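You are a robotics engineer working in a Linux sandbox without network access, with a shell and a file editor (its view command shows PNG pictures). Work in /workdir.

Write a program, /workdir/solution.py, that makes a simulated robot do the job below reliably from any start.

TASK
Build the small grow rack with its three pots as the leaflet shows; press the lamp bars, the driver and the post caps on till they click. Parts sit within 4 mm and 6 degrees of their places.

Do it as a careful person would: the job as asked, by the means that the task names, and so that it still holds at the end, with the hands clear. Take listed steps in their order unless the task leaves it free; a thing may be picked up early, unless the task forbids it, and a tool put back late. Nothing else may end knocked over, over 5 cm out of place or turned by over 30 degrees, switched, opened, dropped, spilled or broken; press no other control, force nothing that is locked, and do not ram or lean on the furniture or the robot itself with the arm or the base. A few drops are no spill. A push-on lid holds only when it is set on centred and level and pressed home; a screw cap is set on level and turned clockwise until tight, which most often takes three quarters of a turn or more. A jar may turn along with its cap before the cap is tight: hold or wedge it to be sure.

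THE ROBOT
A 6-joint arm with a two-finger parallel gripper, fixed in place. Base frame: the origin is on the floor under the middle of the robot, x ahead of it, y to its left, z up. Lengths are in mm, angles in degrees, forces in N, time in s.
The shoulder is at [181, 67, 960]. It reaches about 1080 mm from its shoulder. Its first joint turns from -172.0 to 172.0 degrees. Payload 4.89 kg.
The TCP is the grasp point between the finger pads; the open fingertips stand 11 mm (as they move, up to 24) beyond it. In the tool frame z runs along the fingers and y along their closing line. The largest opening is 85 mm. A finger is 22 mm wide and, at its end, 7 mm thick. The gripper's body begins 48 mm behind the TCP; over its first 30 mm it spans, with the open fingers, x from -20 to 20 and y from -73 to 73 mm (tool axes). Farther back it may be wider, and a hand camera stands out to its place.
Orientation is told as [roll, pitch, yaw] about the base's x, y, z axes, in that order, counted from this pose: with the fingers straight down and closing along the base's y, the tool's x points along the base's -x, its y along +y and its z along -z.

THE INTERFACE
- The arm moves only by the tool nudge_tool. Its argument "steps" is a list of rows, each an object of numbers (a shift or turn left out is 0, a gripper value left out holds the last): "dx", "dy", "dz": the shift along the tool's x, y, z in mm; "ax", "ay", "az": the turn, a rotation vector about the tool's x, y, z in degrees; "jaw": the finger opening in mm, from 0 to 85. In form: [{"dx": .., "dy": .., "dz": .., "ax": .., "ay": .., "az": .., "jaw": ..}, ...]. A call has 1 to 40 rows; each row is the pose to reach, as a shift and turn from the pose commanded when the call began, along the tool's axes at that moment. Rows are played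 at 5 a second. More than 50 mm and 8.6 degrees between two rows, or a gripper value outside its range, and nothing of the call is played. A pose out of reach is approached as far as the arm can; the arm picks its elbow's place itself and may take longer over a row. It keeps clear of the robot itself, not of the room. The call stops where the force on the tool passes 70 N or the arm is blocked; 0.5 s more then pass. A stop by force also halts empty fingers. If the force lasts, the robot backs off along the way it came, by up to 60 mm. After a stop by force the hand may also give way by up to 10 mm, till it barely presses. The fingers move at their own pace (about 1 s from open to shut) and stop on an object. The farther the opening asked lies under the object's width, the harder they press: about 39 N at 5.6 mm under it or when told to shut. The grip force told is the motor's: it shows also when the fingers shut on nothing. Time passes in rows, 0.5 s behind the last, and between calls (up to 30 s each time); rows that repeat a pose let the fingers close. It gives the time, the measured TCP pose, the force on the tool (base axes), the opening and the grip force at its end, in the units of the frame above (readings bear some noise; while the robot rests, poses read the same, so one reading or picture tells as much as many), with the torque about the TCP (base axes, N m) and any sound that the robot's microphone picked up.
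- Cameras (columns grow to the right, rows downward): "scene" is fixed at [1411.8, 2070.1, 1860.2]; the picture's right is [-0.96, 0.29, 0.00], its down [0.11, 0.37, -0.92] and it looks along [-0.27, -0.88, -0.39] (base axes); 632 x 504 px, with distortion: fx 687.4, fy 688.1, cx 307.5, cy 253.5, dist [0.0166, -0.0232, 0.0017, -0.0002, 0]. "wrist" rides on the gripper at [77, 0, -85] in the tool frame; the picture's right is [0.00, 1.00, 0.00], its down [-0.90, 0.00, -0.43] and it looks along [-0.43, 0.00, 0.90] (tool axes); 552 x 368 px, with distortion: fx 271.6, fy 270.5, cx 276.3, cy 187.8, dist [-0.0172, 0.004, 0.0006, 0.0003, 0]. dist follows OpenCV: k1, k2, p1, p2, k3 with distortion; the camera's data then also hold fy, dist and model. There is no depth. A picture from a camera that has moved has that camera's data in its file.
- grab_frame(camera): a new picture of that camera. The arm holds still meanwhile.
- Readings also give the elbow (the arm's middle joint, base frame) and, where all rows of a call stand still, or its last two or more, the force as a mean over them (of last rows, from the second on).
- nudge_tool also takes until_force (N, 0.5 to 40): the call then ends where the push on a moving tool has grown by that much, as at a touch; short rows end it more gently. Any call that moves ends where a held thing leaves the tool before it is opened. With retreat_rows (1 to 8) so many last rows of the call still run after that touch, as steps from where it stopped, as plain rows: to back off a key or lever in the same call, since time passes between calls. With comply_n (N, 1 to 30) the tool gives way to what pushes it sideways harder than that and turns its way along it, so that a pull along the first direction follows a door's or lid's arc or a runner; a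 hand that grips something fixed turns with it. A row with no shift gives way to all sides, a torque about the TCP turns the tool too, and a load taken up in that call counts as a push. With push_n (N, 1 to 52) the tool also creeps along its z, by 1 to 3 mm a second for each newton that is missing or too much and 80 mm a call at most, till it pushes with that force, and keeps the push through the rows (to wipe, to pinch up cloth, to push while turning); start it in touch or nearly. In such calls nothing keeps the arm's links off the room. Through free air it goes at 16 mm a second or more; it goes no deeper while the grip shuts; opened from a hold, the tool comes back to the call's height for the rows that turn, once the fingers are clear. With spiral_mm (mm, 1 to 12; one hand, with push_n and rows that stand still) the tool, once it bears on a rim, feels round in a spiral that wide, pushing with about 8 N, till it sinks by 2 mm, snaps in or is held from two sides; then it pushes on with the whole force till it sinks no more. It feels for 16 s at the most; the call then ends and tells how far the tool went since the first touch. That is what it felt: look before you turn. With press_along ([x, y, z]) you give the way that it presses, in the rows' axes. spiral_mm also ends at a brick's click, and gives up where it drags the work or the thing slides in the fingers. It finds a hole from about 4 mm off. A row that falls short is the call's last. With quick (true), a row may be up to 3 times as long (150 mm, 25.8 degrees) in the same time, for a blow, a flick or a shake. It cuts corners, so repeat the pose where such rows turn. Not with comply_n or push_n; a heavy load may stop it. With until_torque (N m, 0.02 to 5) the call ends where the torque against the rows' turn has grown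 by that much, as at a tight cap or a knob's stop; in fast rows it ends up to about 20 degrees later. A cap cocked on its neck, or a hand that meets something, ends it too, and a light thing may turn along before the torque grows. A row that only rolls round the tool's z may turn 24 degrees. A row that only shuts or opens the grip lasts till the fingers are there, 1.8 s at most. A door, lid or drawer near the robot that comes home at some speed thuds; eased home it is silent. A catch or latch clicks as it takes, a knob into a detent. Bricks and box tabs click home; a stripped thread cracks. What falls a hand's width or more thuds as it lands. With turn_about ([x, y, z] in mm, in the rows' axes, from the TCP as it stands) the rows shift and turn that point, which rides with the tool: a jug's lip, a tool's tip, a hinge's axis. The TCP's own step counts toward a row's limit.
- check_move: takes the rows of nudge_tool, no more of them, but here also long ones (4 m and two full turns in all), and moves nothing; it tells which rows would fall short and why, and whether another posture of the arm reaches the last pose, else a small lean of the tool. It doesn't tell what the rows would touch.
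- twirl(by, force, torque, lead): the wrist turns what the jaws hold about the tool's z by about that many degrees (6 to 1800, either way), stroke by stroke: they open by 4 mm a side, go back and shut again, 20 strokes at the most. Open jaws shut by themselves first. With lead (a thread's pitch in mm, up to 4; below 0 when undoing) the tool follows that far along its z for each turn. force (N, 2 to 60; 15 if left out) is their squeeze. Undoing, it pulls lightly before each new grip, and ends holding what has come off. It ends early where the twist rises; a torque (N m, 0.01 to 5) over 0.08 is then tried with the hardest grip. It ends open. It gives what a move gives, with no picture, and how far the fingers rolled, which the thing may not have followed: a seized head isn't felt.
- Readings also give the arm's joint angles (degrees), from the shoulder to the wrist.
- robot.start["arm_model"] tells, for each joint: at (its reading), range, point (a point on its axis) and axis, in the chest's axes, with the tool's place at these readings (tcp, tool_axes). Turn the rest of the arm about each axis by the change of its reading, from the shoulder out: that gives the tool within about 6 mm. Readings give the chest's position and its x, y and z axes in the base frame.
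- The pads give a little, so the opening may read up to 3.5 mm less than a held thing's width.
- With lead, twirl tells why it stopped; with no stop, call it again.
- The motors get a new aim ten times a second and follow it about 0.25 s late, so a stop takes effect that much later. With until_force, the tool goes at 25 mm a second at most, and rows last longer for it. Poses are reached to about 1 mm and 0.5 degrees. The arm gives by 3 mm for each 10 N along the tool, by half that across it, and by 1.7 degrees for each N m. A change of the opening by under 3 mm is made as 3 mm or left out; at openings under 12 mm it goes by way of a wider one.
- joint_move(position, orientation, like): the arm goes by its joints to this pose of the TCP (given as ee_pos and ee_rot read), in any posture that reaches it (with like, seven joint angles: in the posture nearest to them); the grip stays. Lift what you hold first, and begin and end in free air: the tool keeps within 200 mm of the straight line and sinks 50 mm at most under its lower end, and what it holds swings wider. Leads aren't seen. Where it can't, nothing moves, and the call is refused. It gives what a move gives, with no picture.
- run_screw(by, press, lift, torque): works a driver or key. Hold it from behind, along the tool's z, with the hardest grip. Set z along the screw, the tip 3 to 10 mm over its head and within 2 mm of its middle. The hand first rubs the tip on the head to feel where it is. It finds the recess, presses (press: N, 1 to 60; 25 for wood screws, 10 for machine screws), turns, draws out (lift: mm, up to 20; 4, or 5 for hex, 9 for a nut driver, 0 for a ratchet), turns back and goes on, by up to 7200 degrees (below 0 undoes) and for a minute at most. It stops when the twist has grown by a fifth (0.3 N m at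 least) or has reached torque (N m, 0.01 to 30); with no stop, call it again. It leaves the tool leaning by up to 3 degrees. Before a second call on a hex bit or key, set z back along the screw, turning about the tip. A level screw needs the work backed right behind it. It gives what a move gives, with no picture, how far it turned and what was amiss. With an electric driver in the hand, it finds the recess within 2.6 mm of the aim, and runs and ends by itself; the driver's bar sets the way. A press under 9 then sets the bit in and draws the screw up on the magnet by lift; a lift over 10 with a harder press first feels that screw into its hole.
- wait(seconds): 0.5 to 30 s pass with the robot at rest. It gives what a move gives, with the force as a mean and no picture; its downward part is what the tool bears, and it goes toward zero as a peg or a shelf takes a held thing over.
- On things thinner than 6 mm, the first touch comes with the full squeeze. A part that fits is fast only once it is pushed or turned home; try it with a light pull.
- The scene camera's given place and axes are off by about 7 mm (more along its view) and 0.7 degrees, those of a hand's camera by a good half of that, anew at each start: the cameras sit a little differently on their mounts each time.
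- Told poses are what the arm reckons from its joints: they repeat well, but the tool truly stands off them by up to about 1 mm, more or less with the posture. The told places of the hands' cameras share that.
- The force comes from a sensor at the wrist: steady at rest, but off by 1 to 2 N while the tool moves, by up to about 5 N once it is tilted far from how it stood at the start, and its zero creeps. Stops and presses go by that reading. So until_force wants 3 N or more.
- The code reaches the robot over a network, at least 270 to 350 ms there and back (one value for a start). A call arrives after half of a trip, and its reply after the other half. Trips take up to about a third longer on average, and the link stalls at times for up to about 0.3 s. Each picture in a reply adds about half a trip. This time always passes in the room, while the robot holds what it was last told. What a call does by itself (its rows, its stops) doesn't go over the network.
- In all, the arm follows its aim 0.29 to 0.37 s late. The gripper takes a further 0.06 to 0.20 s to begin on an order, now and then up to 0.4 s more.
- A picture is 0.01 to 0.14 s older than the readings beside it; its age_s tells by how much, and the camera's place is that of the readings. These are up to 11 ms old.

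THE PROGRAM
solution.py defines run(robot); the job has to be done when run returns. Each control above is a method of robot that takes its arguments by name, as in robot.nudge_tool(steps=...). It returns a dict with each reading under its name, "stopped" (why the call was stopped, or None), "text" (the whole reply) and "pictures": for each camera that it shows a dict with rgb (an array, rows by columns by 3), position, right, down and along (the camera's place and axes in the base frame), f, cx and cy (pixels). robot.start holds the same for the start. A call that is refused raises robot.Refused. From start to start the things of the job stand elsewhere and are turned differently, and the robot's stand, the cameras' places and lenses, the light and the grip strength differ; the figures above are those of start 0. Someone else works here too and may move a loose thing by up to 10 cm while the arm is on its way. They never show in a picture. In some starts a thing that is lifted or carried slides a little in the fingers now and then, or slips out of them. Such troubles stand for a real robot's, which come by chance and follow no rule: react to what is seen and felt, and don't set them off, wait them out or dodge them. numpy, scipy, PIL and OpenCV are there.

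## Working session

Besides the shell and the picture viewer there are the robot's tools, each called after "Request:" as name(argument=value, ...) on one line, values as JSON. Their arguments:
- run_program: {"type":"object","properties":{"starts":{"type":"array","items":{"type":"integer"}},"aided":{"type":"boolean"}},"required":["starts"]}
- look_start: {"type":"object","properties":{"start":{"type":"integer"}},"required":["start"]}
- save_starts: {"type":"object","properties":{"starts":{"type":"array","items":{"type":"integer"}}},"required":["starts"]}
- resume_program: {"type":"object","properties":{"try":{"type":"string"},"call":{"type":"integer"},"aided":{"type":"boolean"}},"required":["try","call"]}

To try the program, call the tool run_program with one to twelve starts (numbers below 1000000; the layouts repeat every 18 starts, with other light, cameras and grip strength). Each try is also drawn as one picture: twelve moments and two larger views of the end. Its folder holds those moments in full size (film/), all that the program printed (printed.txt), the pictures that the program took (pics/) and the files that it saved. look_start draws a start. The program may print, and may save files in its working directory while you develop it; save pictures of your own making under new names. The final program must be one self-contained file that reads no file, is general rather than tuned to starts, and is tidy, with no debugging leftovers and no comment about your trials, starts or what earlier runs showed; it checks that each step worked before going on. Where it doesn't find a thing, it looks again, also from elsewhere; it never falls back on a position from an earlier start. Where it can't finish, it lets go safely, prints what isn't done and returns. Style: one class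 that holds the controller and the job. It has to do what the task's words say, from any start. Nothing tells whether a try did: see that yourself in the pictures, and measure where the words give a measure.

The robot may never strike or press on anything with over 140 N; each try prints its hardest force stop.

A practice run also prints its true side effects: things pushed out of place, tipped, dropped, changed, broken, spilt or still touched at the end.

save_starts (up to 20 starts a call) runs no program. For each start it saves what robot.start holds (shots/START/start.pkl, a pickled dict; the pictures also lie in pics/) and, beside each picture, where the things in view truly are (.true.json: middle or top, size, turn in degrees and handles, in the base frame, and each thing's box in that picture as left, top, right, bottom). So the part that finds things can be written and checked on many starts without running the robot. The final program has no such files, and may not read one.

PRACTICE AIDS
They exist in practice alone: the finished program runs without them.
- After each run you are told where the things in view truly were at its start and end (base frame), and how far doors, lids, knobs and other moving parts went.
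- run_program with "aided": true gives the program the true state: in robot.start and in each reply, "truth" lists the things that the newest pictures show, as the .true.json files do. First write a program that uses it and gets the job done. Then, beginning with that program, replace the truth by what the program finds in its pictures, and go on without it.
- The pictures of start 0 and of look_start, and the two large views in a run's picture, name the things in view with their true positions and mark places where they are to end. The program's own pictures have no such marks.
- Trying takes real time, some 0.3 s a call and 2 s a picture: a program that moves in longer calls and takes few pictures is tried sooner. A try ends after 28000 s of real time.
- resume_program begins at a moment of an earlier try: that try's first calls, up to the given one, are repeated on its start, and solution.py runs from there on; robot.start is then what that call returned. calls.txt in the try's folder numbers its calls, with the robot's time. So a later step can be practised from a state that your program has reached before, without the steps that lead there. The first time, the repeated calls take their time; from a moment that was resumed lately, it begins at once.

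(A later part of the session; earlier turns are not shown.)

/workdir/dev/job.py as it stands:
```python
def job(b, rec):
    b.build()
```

Request:
run_program(starts=[12,14,2,5,7,16,3,10])

```text
start 12: the program ran to its end; ended at 1263 s after 499 calls; force stops 0; side effects: none; picture: runs/039_start12/film.png
truly, at the start (base frame, mm): drip tray middle [382.0, -403.0, 758.0], turned -45.0 degrees; kale pot middle [535.0, -421.0, 780.0], turned 88.0 degrees; shiso pot middle [358.0, -222.0, 780.0], turned -46.0 degrees; radish pot middle [453.0, -332.0, 780.0], turned -132.0 degrees; chrome post middle [746.0, 81.0, 835.0], turned -135.0 degrees; tapered collar middle [390.0, -168.0, 758.0], turned 124.0 degrees; chrome post middle [792.0, 35.0, 835.0], turned -135.0 degrees; tapered collar middle [454.0, -225.0, 758.0], turned -135.0 degrees; chrome post middle [838.0, -11.0, 835.0], turned -135.0 degrees; tapered collar middle [496.0, -267.0, 758.0], turned -135.0 degrees; chrome post middle [884.0, -57.0, 835.0], turned -135.0 degrees; tapered collar middle [539.0, -322.0, 758.0], turned -64.0 degrees; lamp frame middle [906.0, 187.0, 760.0], turned 157.0 degrees; lamp bar middle [594.0, -71.0, 763.0], turned -135.0 degrees; lamp bar middle [555.0, -32.0, 763.0], turned -135.0 degrees; clip-on driver middle [587.0, -361.0, 762.0], turned -45.0 degrees
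truly, at the end (base frame, mm): drip tray middle [685.0, -164.0, 782.0], turned 45.0 degrees; kale pot middle [738.0, -112.0, 808.0], turned 45.0 degrees; shiso pot middle [684.0, -164.0, 808.0], turned 44.0 degrees; radish pot middle [633.0, -215.0, 808.0], turned -45.0 degrees; chrome post middle [737.0, -23.0, 841.0], turned -135.0 degrees; tapered collar middle [390.0, -168.0, 758.0], turned 124.0 degrees; chrome post middle [546.0, -214.0, 841.0], turned -127.0 degrees; tapered collar middle [454.0, -225.0, 758.0], turned -135.0 degrees; chrome post middle [634.0, -302.0, 841.0], turned -135.0 degrees; tapered collar middle [496.0, -267.0, 758.0], turned -135.0 degrees; chrome post middle [825.0, -111.0, 841.0], turned 68.0 degrees; tapered collar middle [634.0, -302.0, 901.0], turned -63.0 degrees; lamp frame middle [906.0, 187.0, 760.0], turned 157.0 degrees; lamp bar middle [594.0, -71.0, 763.0], turned -135.0 degrees; lamp bar middle [555.0, -32.0, 763.0], turned -135.0 degrees; clip-on driver middle [587.0, -361.0, 762.0], turned -45.0 degrees
Trying again: drop post.
Trying again: the post can't be taken.
The rack is built.

start 14: the program ran to its end; ended at 878 s after 353 calls; force stops 0; side effects: none; picture: runs/039_start14/film.png
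truly, at the start (base frame, mm): drip tray middle [372.0, -638.0, 757.0], turned -114.0 degrees; kale pot middle [516.0, -537.0, 780.0], turned -138.0 degrees; shiso pot middle [378.0, -436.0, 780.0], turned 112.0 degrees; radish pot middle [472.0, -474.0, 780.0], turned -26.0 degrees; chrome post middle [746.0, -60.0, 835.0], turned -135.0 degrees; tapered collar middle [299.0, -384.0, 758.0], turned -15.0 degrees; chrome post middle [792.0, -106.0, 835.0], turned -135.0 degrees; tapered collar middle [454.0, -366.0, 758.0], turned -135.0 degrees; chrome post middle [838.0, -152.0, 835.0], turned -135.0 degrees; tapered collar middle [495.0, -396.0, 758.0], turned 58.0 degrees; chrome post middle [884.0, -198.0, 835.0], turned -135.0 degrees; tapered collar middle [539.0, -451.0, 758.0], turned -135.0 degrees; lamp frame middle [928.0, 62.0, 760.0], turned 51.0 degrees; lamp bar middle [594.0, -212.0, 763.0], turned -135.0 degrees; lamp bar middle [572.0, -182.0, 763.0], turned -135.0 degrees; clip-on driver middle [587.0, -502.0, 762.0], turned -45.0 degrees
truly, at the end (base frame, mm): drip tray middle [687.0, -303.0, 782.0], turned 45.0 degrees; kale pot middle [738.0, -252.0, 808.0], turned -134.0 degrees; shiso pot middle [687.0, -303.0, 808.0], turned 45.0 degrees; radish pot middle [635.0, -355.0, 808.0], turned -135.0 degrees; chrome post middle [738.0, -165.0, 841.0], turned 165.0 degrees; tapered collar middle [299.0, -384.0, 758.0], turned -15.0 degrees; chrome post middle [547.0, -356.0, 841.0], turned -135.0 degrees; tapered collar middle [454.0, -366.0, 758.0], turned -135.0 degrees; chrome post middle [825.0, -252.0, 841.0], turned -135.0 degrees; tapered collar middle [495.0, -396.0, 758.0], turned 58.0 degrees; chrome post middle [634.0, -443.0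, 841.0], turned -135.0 degrees; tapered collar middle [635.0, -443.0, 901.0], turned -135.0 degrees; lamp frame middle [928.0, 62.0, 760.0], turned 51.0 degrees; lamp bar middle [594.0, -212.0, 763.0], turned -135.0 degrees; lamp bar middle [572.0, -182.0, 763.0], turned -135.0 degrees; clip-on driver middle [587.0, -502.0, 762.0], turned -45.0 degrees
Trying again: drop post.
The rack is built.

start 2: the program ran to its end; ended at 957 s after 390 calls; force stops 0; side effects: none; picture: runs/039_start2/film.png
truly, at the start (base frame, mm): drip tray middle [276.0, -690.0, 756.0], turned -31.0 degrees; kale pot middle [443.0, -634.0, 780.0], turned 136.0 degrees; shiso pot middle [327.0, -499.0, 780.0], turned 55.0 degrees; radish pot middle [382.0, -544.0, 780.0], turned -132.0 degrees; chrome post middle [675.0, -131.0, 835.0], turned -135.0 degrees; tapered collar middle [274.0, -543.0, 758.0], turned 137.0 degrees; chrome post middle [721.0, -177.0, 835.0], turned -135.0 degrees; tapered collar middle [396.0, -380.0, 758.0], turned 136.0 degrees; chrome post middle [767.0, -223.0, 835.0], turned -135.0 degrees; tapered collar middle [219.0, -499.0, 758.0], turned -63.0 degrees; chrome post middle [813.0, -269.0, 835.0], turned -135.0 degrees; tapered collar middle [468.0, -522.0, 758.0], turned -135.0 degrees; lamp frame middle [890.0, -44.0, 760.0], turned 172.0 degrees; lamp bar middle [523.0, -283.0, 763.0], turned -135.0 degrees; lamp bar middle [458.0, -170.0, 750.0], turned 50.0 degrees; clip-on driver middle [516.0, -573.0, 762.0], turned -45.0 degrees
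truly, at the end (base frame, mm): drip tray middle [616.0, -375.0, 782.0], turned 45.0 degrees; kale pot middle [667.0, -324.0, 808.0], turned 135.0 degrees; shiso pot middle [616.0, -375.0, 808.0], turned 135.0 degrees; radish pot middle [564.0, -426.0, 808.0], turned -45.0 degrees; chrome post middle [667.0, -235.0, 841.0], turned -54.0 degrees; tapered collar middle [274.0, -543.0, 758.0], turned 137.0 degrees; chrome post middle [476.0, -426.0, 841.0], turned -135.0 degrees; tapered collar middle [396.0, -380.0, 758.0], turned 136.0 degrees; chrome post middle [755.0, -323.0, 841.0], turned -136.0 degrees; tapered collar middle [219.0, -499.0, 758.0], turned -63.0 degrees; chrome post middle [564.0, -514.0, 841.0], turned -144.0 degrees; tapered collar middle [564.0, -514.0, 901.0], turned -128.0 degrees; lamp frame middle [890.0, -44.0, 760.0], turned 173.0 degrees; lamp bar middle [520.0, -281.0, 763.0], turned -131.0 degrees; lamp bar middle [458.0, -170.0, 750.0], turned 50.0 degrees; clip-on driver middle [516.0, -573.0, 762.0], turned -45.0 degrees
Trying again: drop post.
Trying again: stopped in row 4: the held thing left the tool.
The rack is built.

start 5: the program ran to its end; ended at 792 s after 326 calls; force stops 0; side effects: none; picture: runs/039_start5/film.png
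truly, at the start (base frame, mm): drip tray middle [340.0, -549.0, 756.0], turned -21.0 degrees; kale pot middle [532.0, -487.0, 780.0], turned 178.0 degrees; shiso pot middle [389.0, -339.0, 780.0], turned -135.0 degrees; radish pot middle [453.0, -403.0, 780.0], turned -132.0 degrees; chrome post middle [746.0, 11.0, 835.0], turned -135.0 degrees; tapered collar middle [412.0, -253.0, 758.0], turned -135.0 degrees; chrome post middle [792.0, -35.0, 835.0], turned -135.0 degrees; tapered collar middle [454.0, -296.0, 758.0], turned -135.0 degrees; chrome post middle [838.0, -81.0, 835.0], turned -135.0 degrees; tapered collar middle [496.0, -338.0, 758.0], turned -135.0 degrees; chrome post middle [884.0, -127.0, 835.0], turned -135.0 degrees; tapered collar middle [524.0, -375.0, 758.0], turned -70.0 degrees; lamp frame middle [908.0, 98.0, 760.0], turned 47.0 degrees; lamp bar middle [594.0, -141.0, 763.0], turned -135.0 degrees; lamp bar middle [444.0, -114.0, 750.0], turned 46.0 degrees; clip-on driver middle [587.0, -431.0, 762.0], turned -45.0 degrees
truly, at the end (base frame, mm): drip tray middle [685.0, -234.0, 782.0], turned 45.0 degrees; kale pot middle [737.0, -182.0, 808.0], turned 135.0 degrees; shiso pot middle [685.0, -233.0, 808.0], turned -45.0 degrees; radish pot middle [633.0, -285.0, 808.0], turned -45.0 degrees; chrome post middle [737.0, -94.0, 841.0], turned -135.0 degrees; tapered collar middle [412.0, -253.0, 758.0], turned -135.0 degrees; chrome post middle [546.0, -285.0, 841.0], turned -135.0 degrees; tapered collar middle [454.0, -296.0, 758.0], turned -135.0 degrees; chrome post middle [825.0, -182.0, 841.0], turned -135.0 degrees; tapered collar middle [496.0, -338.0, 758.0], turned -135.0 degrees; chrome post middle [634.0, -373.0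, 841.0], turned -53.0 degrees; tapered collar middle [634.0, -373.0, 901.0], turned -72.0 degrees; lamp frame middle [908.0, 98.0, 760.0], turned 47.0 degrees; lamp bar middle [594.0, -141.0, 763.0], turned -135.0 degrees; lamp bar middle [444.0, -114.0, 750.0], turned 46.0 degrees; clip-on driver middle [587.0, -431.0, 762.0], turned -45.0 degrees
Trying again: drop post.
The rack is built.

start 7: the program ran to its end; ended at 747 s after 308 calls; force stops 0; side effects: none; picture: runs/039_start7/film.png
truly, at the start (base frame, mm): drip tray middle [373.0, -700.0, 757.0], turned 52.0 degrees; kale pot middle [544.0, -610.0, 780.0], turned -129.0 degrees; shiso pot middle [389.0, -481.0, 780.0], turned -135.0 degrees; radish pot middle [453.0, -544.0, 780.0], turned -132.0 degrees; chrome post middle [746.0, -131.0, 835.0], turned -135.0 degrees; tapered collar middle [286.0, -559.0, 758.0], turned 37.0 degrees; chrome post middle [792.0, -177.0, 835.0], turned -135.0 degrees; tapered collar middle [348.0, -574.0, 758.0], turned -171.0 degrees; chrome post middle [838.0, -223.0, 835.0], turned -135.0 degrees; tapered collar middle [496.0, -479.0, 758.0], turned -135.0 degrees; chrome post middle [884.0, -269.0, 835.0], turned -135.0 degrees; tapered collar middle [524.0, -518.0, 758.0], turned 81.0 degrees; lamp frame middle [929.0, -30.0, 760.0], turned 151.0 degrees; lamp bar middle [594.0, -283.0, 763.0], turned -135.0 degrees; lamp bar middle [555.0, -244.0, 763.0], turned -135.0 degrees; clip-on driver middle [587.0, -573.0, 762.0], turned -45.0 degrees
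truly, at the end (base frame, mm): drip tray middle [685.0, -376.0, 782.0], turned -135.0 degrees; kale pot middle [736.0, -324.0, 808.0], turned -45.0 degrees; shiso pot middle [684.0, -375.0, 808.0], turned -45.0 degrees; radish pot middle [633.0, -427.0, 808.0], turned -45.0 degrees; chrome post middle [738.0, -236.0, 841.0], turned -135.0 degrees; tapered collar middle [286.0, -559.0, 758.0], turned 37.0 degrees; chrome post middle [546.0, -426.0, 841.0], turned -119.0 degrees; tapered collar middle [348.0, -574.0, 758.0], turned -172.0 degrees; chrome post middle [825.0, -323.0, 841.0], turned -135.0 degrees; tapered collar middle [496.0, -479.0, 758.0], turned -135.0 degrees; chrome post middle [634.0, -514.0, 841.0], turned -135.0 degrees; tapered collar middle [634.0, -515.0, 901.0], turned 83.0 degrees; lamp frame middle [929.0, -30.0, 760.0], turned 151.0 degrees; lamp bar middle [593.0, -282.0, 763.0], turned -134.0 degrees; lamp bar middle [555.0, -244.0, 763.0], turned -135.0 degrees; clip-on driver middle [587.0, -573.0, 762.0], turned -45.0 degrees
Trying again: drop post.
The rack is built.

start 16: the program ran to its end; ended at 774 s after 325 calls; force stops 0; side effects: none; picture: runs/039_start16/film.png
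truly, at the start (base frame, mm): drip tray middle [307.0, -642.0, 757.0], turned -162.0 degrees; kale pot middle [480.0, -542.0, 780.0], turned -136.0 degrees; shiso pot middle [318.0, -410.0, 780.0], turned -135.0 degrees; radish pot middle [382.0, -474.0, 780.0], turned -132.0 degrees; chrome post middle [675.0, -60.0, 835.0], turned -135.0 degrees; tapered collar middle [222.0, -402.0, 758.0], turned -111.0 degrees; chrome post middle [721.0, -106.0, 835.0], turned -135.0 degrees; tapered collar middle [364.0, -330.0, 758.0], turned -3.0 degrees; chrome post middle [767.0, -152.0, 835.0], turned -135.0 degrees; tapered collar middle [426.0, -409.0, 758.0], turned -135.0 degrees; chrome post middle [813.0, -198.0, 835.0], turned -135.0 degrees; tapered collar middle [468.0, -451.0, 758.0], turned -135.0 degrees; lamp frame middle [916.0, -37.0, 760.0], turned -42.0 degrees; lamp bar middle [523.0, -212.0, 763.0], turned -135.0 degrees; lamp bar middle [484.0, -173.0, 763.0], turned -135.0 degrees; clip-on driver middle [537.0, -499.0, 762.0], turned 132.0 degrees
truly, at the end (base frame, mm): drip tray middle [615.0, -304.0, 782.0], turned -135.0 degrees; kale pot middle [667.0, -251.0, 808.0], turned -135.0 degrees; shiso pot middle [614.0, -303.0, 808.0], turned -45.0 degrees; radish pot middle [563.0, -355.0, 808.0], turned -45.0 degrees; chrome post middle [667.0, -165.0, 841.0], turned -135.0 degrees; tapered collar middle [222.0, -402.0, 758.0], turned -111.0 degrees; chrome post middle [476.0, -356.0, 841.0], turned -135.0 degrees; tapered collar middle [364.0, -330.0, 758.0], turned -3.0 degrees; chrome post middle [754.0, -252.0, 841.0], turned -135.0 degrees; tapered collar middle [426.0, -409.0, 758.0], turned -135.0 degrees; chrome post middle [563.0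, -444.0, 841.0], turned 46.0 degrees; tapered collar middle [563.0, -444.0, 901.0], turned -130.0 degrees; lamp frame middle [916.0, -37.0, 760.0], turned -42.0 degrees; lamp bar middle [523.0, -212.0, 763.0], turned -135.0 degrees; lamp bar middle [484.0, -173.0, 763.0], turned -135.0 degrees; clip-on driver middle [537.0, -499.0, 762.0], turned 132.0 degrees
Trying again: drop post.
The rack is built.

start 3: the program ran to its end; ended at 1055 s after 445 calls; force stops 0; side effects: none; picture: runs/039_start3/film.png
truly, at the start (base frame, mm): drip tray middle [363.0, -557.0, 756.0], turned -36.0 degrees; kale pot middle [528.0, -507.0, 780.0], turned 86.0 degrees; shiso pot middle [309.0, -366.0, 780.0], turned 159.0 degrees; radish pot middle [452.0, -385.0, 780.0], turned -137.0 degrees; chrome post middle [746.0, 11.0, 835.0], turned -135.0 degrees; tapered collar middle [412.0, -253.0, 758.0], turned -135.0 degrees; chrome post middle [792.0, -35.0, 835.0], turned -135.0 degrees; tapered collar middle [445.0, -223.0, 758.0], turned 59.0 degrees; chrome post middle [838.0, -81.0, 835.0], turned -135.0 degrees; tapered collar middle [496.0, -338.0, 758.0], turned -135.0 degrees; chrome post middle [884.0, -127.0, 835.0], turned -135.0 degrees; tapered collar middle [385.0, -347.0, 758.0], turned 24.0 degrees; lamp frame middle [940.0, 119.0, 760.0], turned 13.0 degrees; lamp bar middle [594.0, -141.0, 763.0], turned -135.0 degrees; lamp bar middle [555.0, -103.0, 763.0], turned -135.0 degrees; clip-on driver middle [573.0, -421.0, 762.0], turned 30.0 degrees
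truly, at the end (base frame, mm): drip tray middle [686.0, -234.0, 782.0], turned 45.0 degrees; kale pot middle [738.0, -182.0, 808.0], turned 45.0 degrees; shiso pot middle [685.0, -233.0, 808.0], turned -135.0 degrees; radish pot middle [634.0, -285.0, 808.0], turned -45.0 degrees; chrome post middle [746.0, 11.0, 835.0], turned -135.0 degrees; tapered collar middle [412.0, -253.0, 758.0], turned -135.0 degrees; chrome post middle [792.0, -35.0, 835.0], turned -135.0 degrees; tapered collar middle [445.0, -223.0, 758.0], turned 59.0 degrees; chrome post middle [838.0, -81.0, 835.0], turned -135.0 degrees; tapered collar middle [496.0, -338.0, 758.0], turned -135.0 degrees; chrome post middle [500.0, -450.0, 756.0], turned -164.0 degrees; tapered collar middle [385.0, -347.0, 758.0], turned 24.0 degrees; lamp frame middle [940.0, 119.0, 760.0], turned 13.0 degrees; lamp bar middle [594.0, -141.0, 763.0], turned -135.0 degrees; lamp bar middle [555.0, -103.0, 763.0], turned -135.0 degrees; clip-on driver middle [573.0, -421.0, 762.0], turned 30.0 degrees
Trying again: the tray has been moved.
Trying again: drop post.
Trying again: no free way for the arm.
Trying again: no free way for the arm.
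Trying again: no free way for the arm.
Trying again: no free way for the arm.
Trying again: no free way for the arm.
Stopped: no free way for the arm. Not done: post 1, post 2, post 3, post 4, collar 1.

start 10: the program ran to its end; ended at 859 s after 351 calls; force stops 0; side effects: none; picture: runs/039_start10/film.png
truly, at the start (base frame, mm): drip tray middle [447.0, -611.0, 758.0], turned 0.0 degrees; kale pot middle [587.0, -537.0, 780.0], turned -138.0 degrees; shiso pot middle [460.0, -410.0, 780.0], turned -135.0 degrees; radish pot middle [524.0, -452.0, 780.0], turned -150.0 degrees; chrome post middle [817.0, -60.0, 835.0], turned -135.0 degrees; tapered collar middle [457.0, -304.0, 758.0], turned -144.0 degrees; chrome post middle [863.0, -106.0, 835.0], turned -135.0 degrees; tapered collar middle [525.0, -366.0, 758.0], turned -135.0 degrees; chrome post middle [909.0, -152.0, 835.0], turned -135.0 degrees; tapered collar middle [361.0, -429.0, 758.0], turned 158.0 degrees; chrome post middle [955.0, -198.0, 835.0], turned -135.0 degrees; tapered collar middle [587.0, -412.0, 758.0], turned -47.0 degrees; lamp frame middle [1029.0, -1.0, 760.0], turned -153.0 degrees; lamp bar middle [665.0, -212.0, 763.0], turned -135.0 degrees; lamp bar middle [725.0, -71.0, 760.0], turned 52.0 degrees; clip-on driver middle [665.0, -515.0, 762.0], turned -41.0 degrees
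truly, at the end (base frame, mm): drip tray middle [757.0, -304.0, 782.0], turned 45.0 degrees; kale pot middle [808.0, -254.0, 808.0], turned -135.0 degrees; shiso pot middle [757.0, -303.0, 808.0], turned 135.0 degrees; radish pot middle [705.0, -355.0, 808.0], turned 135.0 degrees; chrome post middle [808.0, -165.0, 841.0], turned -35.0 degrees; tapered collar middle [457.0, -304.0, 758.0], turned -144.0 degrees; chrome post middle [617.0, -355.0, 841.0], turned -135.0 degrees; tapered collar middle [525.0, -366.0, 758.0], turned -135.0 degrees; chrome post middle [896.0, -253.0, 841.0], turned -136.0 degrees; tapered collar middle [361.0, -429.0, 758.0], turned 158.0 degrees; chrome post middle [705.0, -443.0, 841.0], turned -135.0 degrees; tapered collar middle [705.0, -443.0, 901.0], turned -29.0 degrees; lamp frame middle [1029.0, -1.0, 760.0], turned -153.0 degrees; lamp bar middle [665.0, -212.0, 763.0], turned -135.0 degrees; lamp bar middle [725.0, -71.0, 760.0], turned 52.0 degrees; clip-on driver middle [665.0, -515.0, 762.0], turned -41.0 degrees
Trying again: the radish pot isn't where it was seen.
Trying again: drop post.
The rack is built.
```

```bash
cd /workdir; wc -l src/*.py; cat dev/build.sh; tail -n 60 runs/039_start3/log.txt | cut -c1-220
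```

```text
  459 src/a_head.py
  272 src/b_motion.py
  204 src/c_vision.py
  124 src/d_setup.py
  235 src/e_find.py
  287 src/f_handle.py
  126 src/g_job.py
    4 src/z_run.py
 1711 total
#!/bin/bash
# dev/build.sh [final|jobfile]
cd /workdir
if [ "$1" = final ]; then cat src/[a-z]_*.py | grep -v '^ *dbg(' > solution.py
else cat src/[a-z]_*.py dev/tail.py ${1:-dev/job.py} > solution.py; fi
python3 -c "import solution"
  #402 t950.5 n4  [230.4 54.2 132.8|-0.0 -19.3 -28.8] w 34.0 g 0.0 F [ 2.7  0.2 -1.2]
  #403 t952.2 n3  [230.2 53.9 168.7|-0.0 -19.3 -28.8] w 34.0 g 0.1 F [ 2.5  0.6 -0.9]
  #404 t957.3 n20  [419.4 -136.4 249.7|0.2 7.6 89.9] w 34.0 g 0.0 F [ 2.   0.9 -1. ]
  #405 t959.5 n2  [419.4 -136.3 249.7|0.2 7.6 89.9] w 84.8 g 0.1 F [ 1.8  0.8 -0.7]
  #406 pic
  #407 t962.2 n6  [209.6 -136.1 249.0|0.0 7.7 89.9] w 84.8 g 0.1 F [ 2.5  1.1 -0.7]
  #408 pic
  #409 t964.9 n6  [-0.1 -135.5 248.4|0.0 7.4 89.9] w 84.8 g 0.0 F [ 2.   1.4 -0.6]
  #410 pic
  #411 t969.7 n15  [-52.0 -132.0 192.2|-0.1 -22.6 165.1] w 84.8 g 0.0 F [ 0.9 -0.5  0.3]
  #412 pic
  #413 t974.7 n17  [-419.6 -135.3 247.4|-0.2 7.5 90.1] w 84.8 g 0.0 F [ 1.8 -0.3 -0.5]
  #414 pic
  #415 t978.7 n12  [-133.8 -64.3 285.7|-0.1 -4.6 159.8] w 84.8 g 0.0 F [ 0.4  0.7 -0. ]
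  #416 pic
  #417 t982.8 n13  [-170.0 -134.1 221.5|-0.3 10.8 90.2] w 84.8 g 0.0 F [ 2.8  0.9 -0.2]
  #418 pic
  #419 t986.2 n9  [-116.7 -28.1 218.8|0.1 5.6 139.7] w 84.8 g 0.1 F [ 1.9  0.1 -0.3]
  #420 pic
  #421 t988.7 n5  [-17.8 94.3 218.9|-0.4 5.8 159.7] w 84.8 g 0.1 F [ 1.6  0.8 -0.5]
  #422 pic
  #423 t992.6 n12  [39.6 -114.7 221.8|-0.2 10.2 89.8] w 84.8 g 0.1 F [ 2.   0.8 -0.6]
  #424 pic
  #425 t996.6 n12  [-40.8 104.8 217.5|-0.3 5.7 20.1] w 84.8 g 0.2 F [ 1.   0.7 -0.4]
  #426 pic
  #427 t999.7 n8  [-201.9 35.2 213.9|-0.2 0.5 59.9] w 84.8 g 0.0 F [ 1.8  1.3 -0.6]
  #428 pic
candidates [-427.9 -70.4 -1.3|0.1 0.1 148.1] 0.81 [-427.9 -70.4 -1.3|0.1 0.1 148.1] 0.81 [-452.5 -55.8 -2.5|1.2 1.0 148.2] 0.22 [-4.8 -128.9 6.3|3.0 -0.4 176.4] 0.12
candidates [0.7 -185.6 7.4|-0.8 -0.2 -0.0] 0.95 [0.7 -184.8 7.5|2.8 -0.2 0.0] 0.95 [0.8 -130.1 7.2|0.8 0.2 0.1] 0.91 [0.7 -130.2 7.2|0.5 0.1 0.1] 0.91 [0.9 -122.2 13.6|81.7 -0.0 0.1] 0.71 [0.8 -177.8 12.1|75.3 0.1 0.0] 0
candidates [212.4 53.1 1.1|-1.1 -1.4 166.8] 0.92 [212.4 53.1 1.2|-1.1 -1.7 166.9] 0.92 [212.4 53.3 1.2|-2.0 -2.0 166.5] 0.92 [212.4 53.1 1.3|-1.2 -1.7 166.6] 0.9
candidates [163.2 -177.0 1.4|-0.2 0.8 -0.1] 0.92 [163.2 -177.0 1.5|-0.3 0.9 -0.0] 0.91 [163.2 -177.0 1.6|-0.3 0.9 -0.1] 0.91 [163.0 -176.9 1.8|1.1 1.1 30.6] 0.89 [208.4 -60.4 1.4|-1.1 0.6 -0.8] 0.88 [163.4 -177.0 2.0|0.6
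candidates [196.5 -222.1 0.7|-1.8 -0.2 -0.4] 0.95 [196.5 -222.2 0.7|-2.3 0.3 -0.0] 0.95 [196.4 -222.3 0.8|-2.9 0.2 0.3] 0.95 [197.2 -222.5 1.1|7.8 -0.4 -119.3] 0.92 [-145.8 -251.5 -7.6|7.0 -0.7 149.2] 0.92 [-145.7 -251.4
candidates [-215.0 -130.0 0.0|0.0 0.0 0.0] 1.0 [-215.0 -65.0 0.0|0.0 0.0 0.0] 1.0 [-215.0 0.0 0.0|0.0 0.0 0.0] 1.0 [244.3 -52.0 7.1|-80.5 83.6 -19.3] 0.92 [198.9 -80.3 71.2|-178.7 66.4 -128.0] 0.44 [194.7 -76.4 89.1|-178
parts base [0.1 0.4 -0.0|-0.0 0.0 -0.1] tray [-0.3 -0.2 23.7|-0.0 0.0 179.9] kale pot [-74.1 0.1 27.6|0.0 -0.0 90.4] shiso pot [-0.5 -0.6 27.5|-0.0 -0.0 179.8] radish pot [73.6 0.2 27.8|-0.0 -0.0 179.8] frame [-427.9 -70
===== post [135.1 62.2 6.0|-0.0 0.0 -0.1]
  #429 t1014.4 n12  [265.4 8.8 120.1|0.2 -4.6 35.2] w 84.8 g 0.1 F [0.6 0.5 0.2]
  #430 pic
  #431 t1019.3 n17  [306.9 10.0 119.3|0.3 -4.6 144.8] w 84.8 g 0.1 F [1.  0.6 0.1]
  #432 pic
  #433 t1022.9 n10  [274.3 55.0 91.2|-0.1 25.4 109.8] w 84.8 g 0.0 F [ 3.   0.7 -1.2]
  #434 pic
candidates [242.3 -52.4 7.1|-83.7 83.4 -22.7] 0.89 [242.4 -52.6 7.1|-69.3 87.9 -8.3] 0.79
ORIENT [242.3 -52.4 7.2|-82.5 84.6 -21.5] 0.85 0.22 0.89 [326.4 99.6 9.2|97.6 85.2 -21.3] 0.8 -0.18 0.76
  #435 t1028.8 n13  [331.3 -2.2 109.4|-0.1 -19.3 150.9] w 84.8 g 0.0 F [-0.3  1.4  1.1]
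  #436 pic
  #437 t1036.5 n31  [238.0 49.9 109.0|0.1 -19.6 -29.3] w 84.8 g 0.1 F [ 2.6  0.2 -0.5]
  #438 pic
ORIENT [242.2 -52.6 7.1|-83.1 83.5 -22.1] 0.81 0.34 0.86 [326.3 99.3 9.4|96.1 83.0 -22.9] 0.79 -0.34 0.72
INSPECT post [242.2 -52.6 7.1|-83.1 83.5 -22.1]
PLAN 11.36 [-20.4 0.0 107.1|180.0 50.0 180.0] [242.2 -52.6 7.1|-83.1 83.5 -22.1] [135.1 62.2 6.0|0.0 0.0 89.9] 28 28
  #439 t1041.4 n2  [238.1 49.9 109.0|0.1 -19.5 -29.3] w 28.1 g 0.0 F [ 2.5  0.2 -0.7]
TROUBLE no free way for the arm
  #440 t1043.0 n2  [238.1 49.9 109.0|0.1 -19.5 -29.2] w 34.0 g 0.0 F [ 2.7  0.  -0.8]
  #441 t1044.8 n4  [230.4 53.5 132.3|0.1 -19.5 -29.2] w 34.0 g 0.0 F [ 2.3  0.3 -1. ]
  #442 t1046.5 n3  [230.4 53.8 168.6|0.1 -19.5 -29.3] w 34.0 g 0.1 F [ 3.   0.7 -1.2]
  #443 t1051.7 n21  [0.6 -116.5 291.2|0.2 -14.5 90.0] w 34.0 g 0.0 F [1.2 1.1 0.6]
  #444 t1053.9 n2  [0.8 -116.4 291.2|0.2 -14.5 90.0] w 85.1 g 0.1 F [1.4 1.1 0.8]
  #445 pic
cpu 135.68
WORLD [[-0.7109847351948122, -0.7032074418433393, 7.490629131835898e-06, 322.88859594380745], [0.7032074418685411, -0.71098473520848, 1.1089929981576096e-06, -647.6381568494735], [4.545870840586724e-06, 6.055943242912251
```

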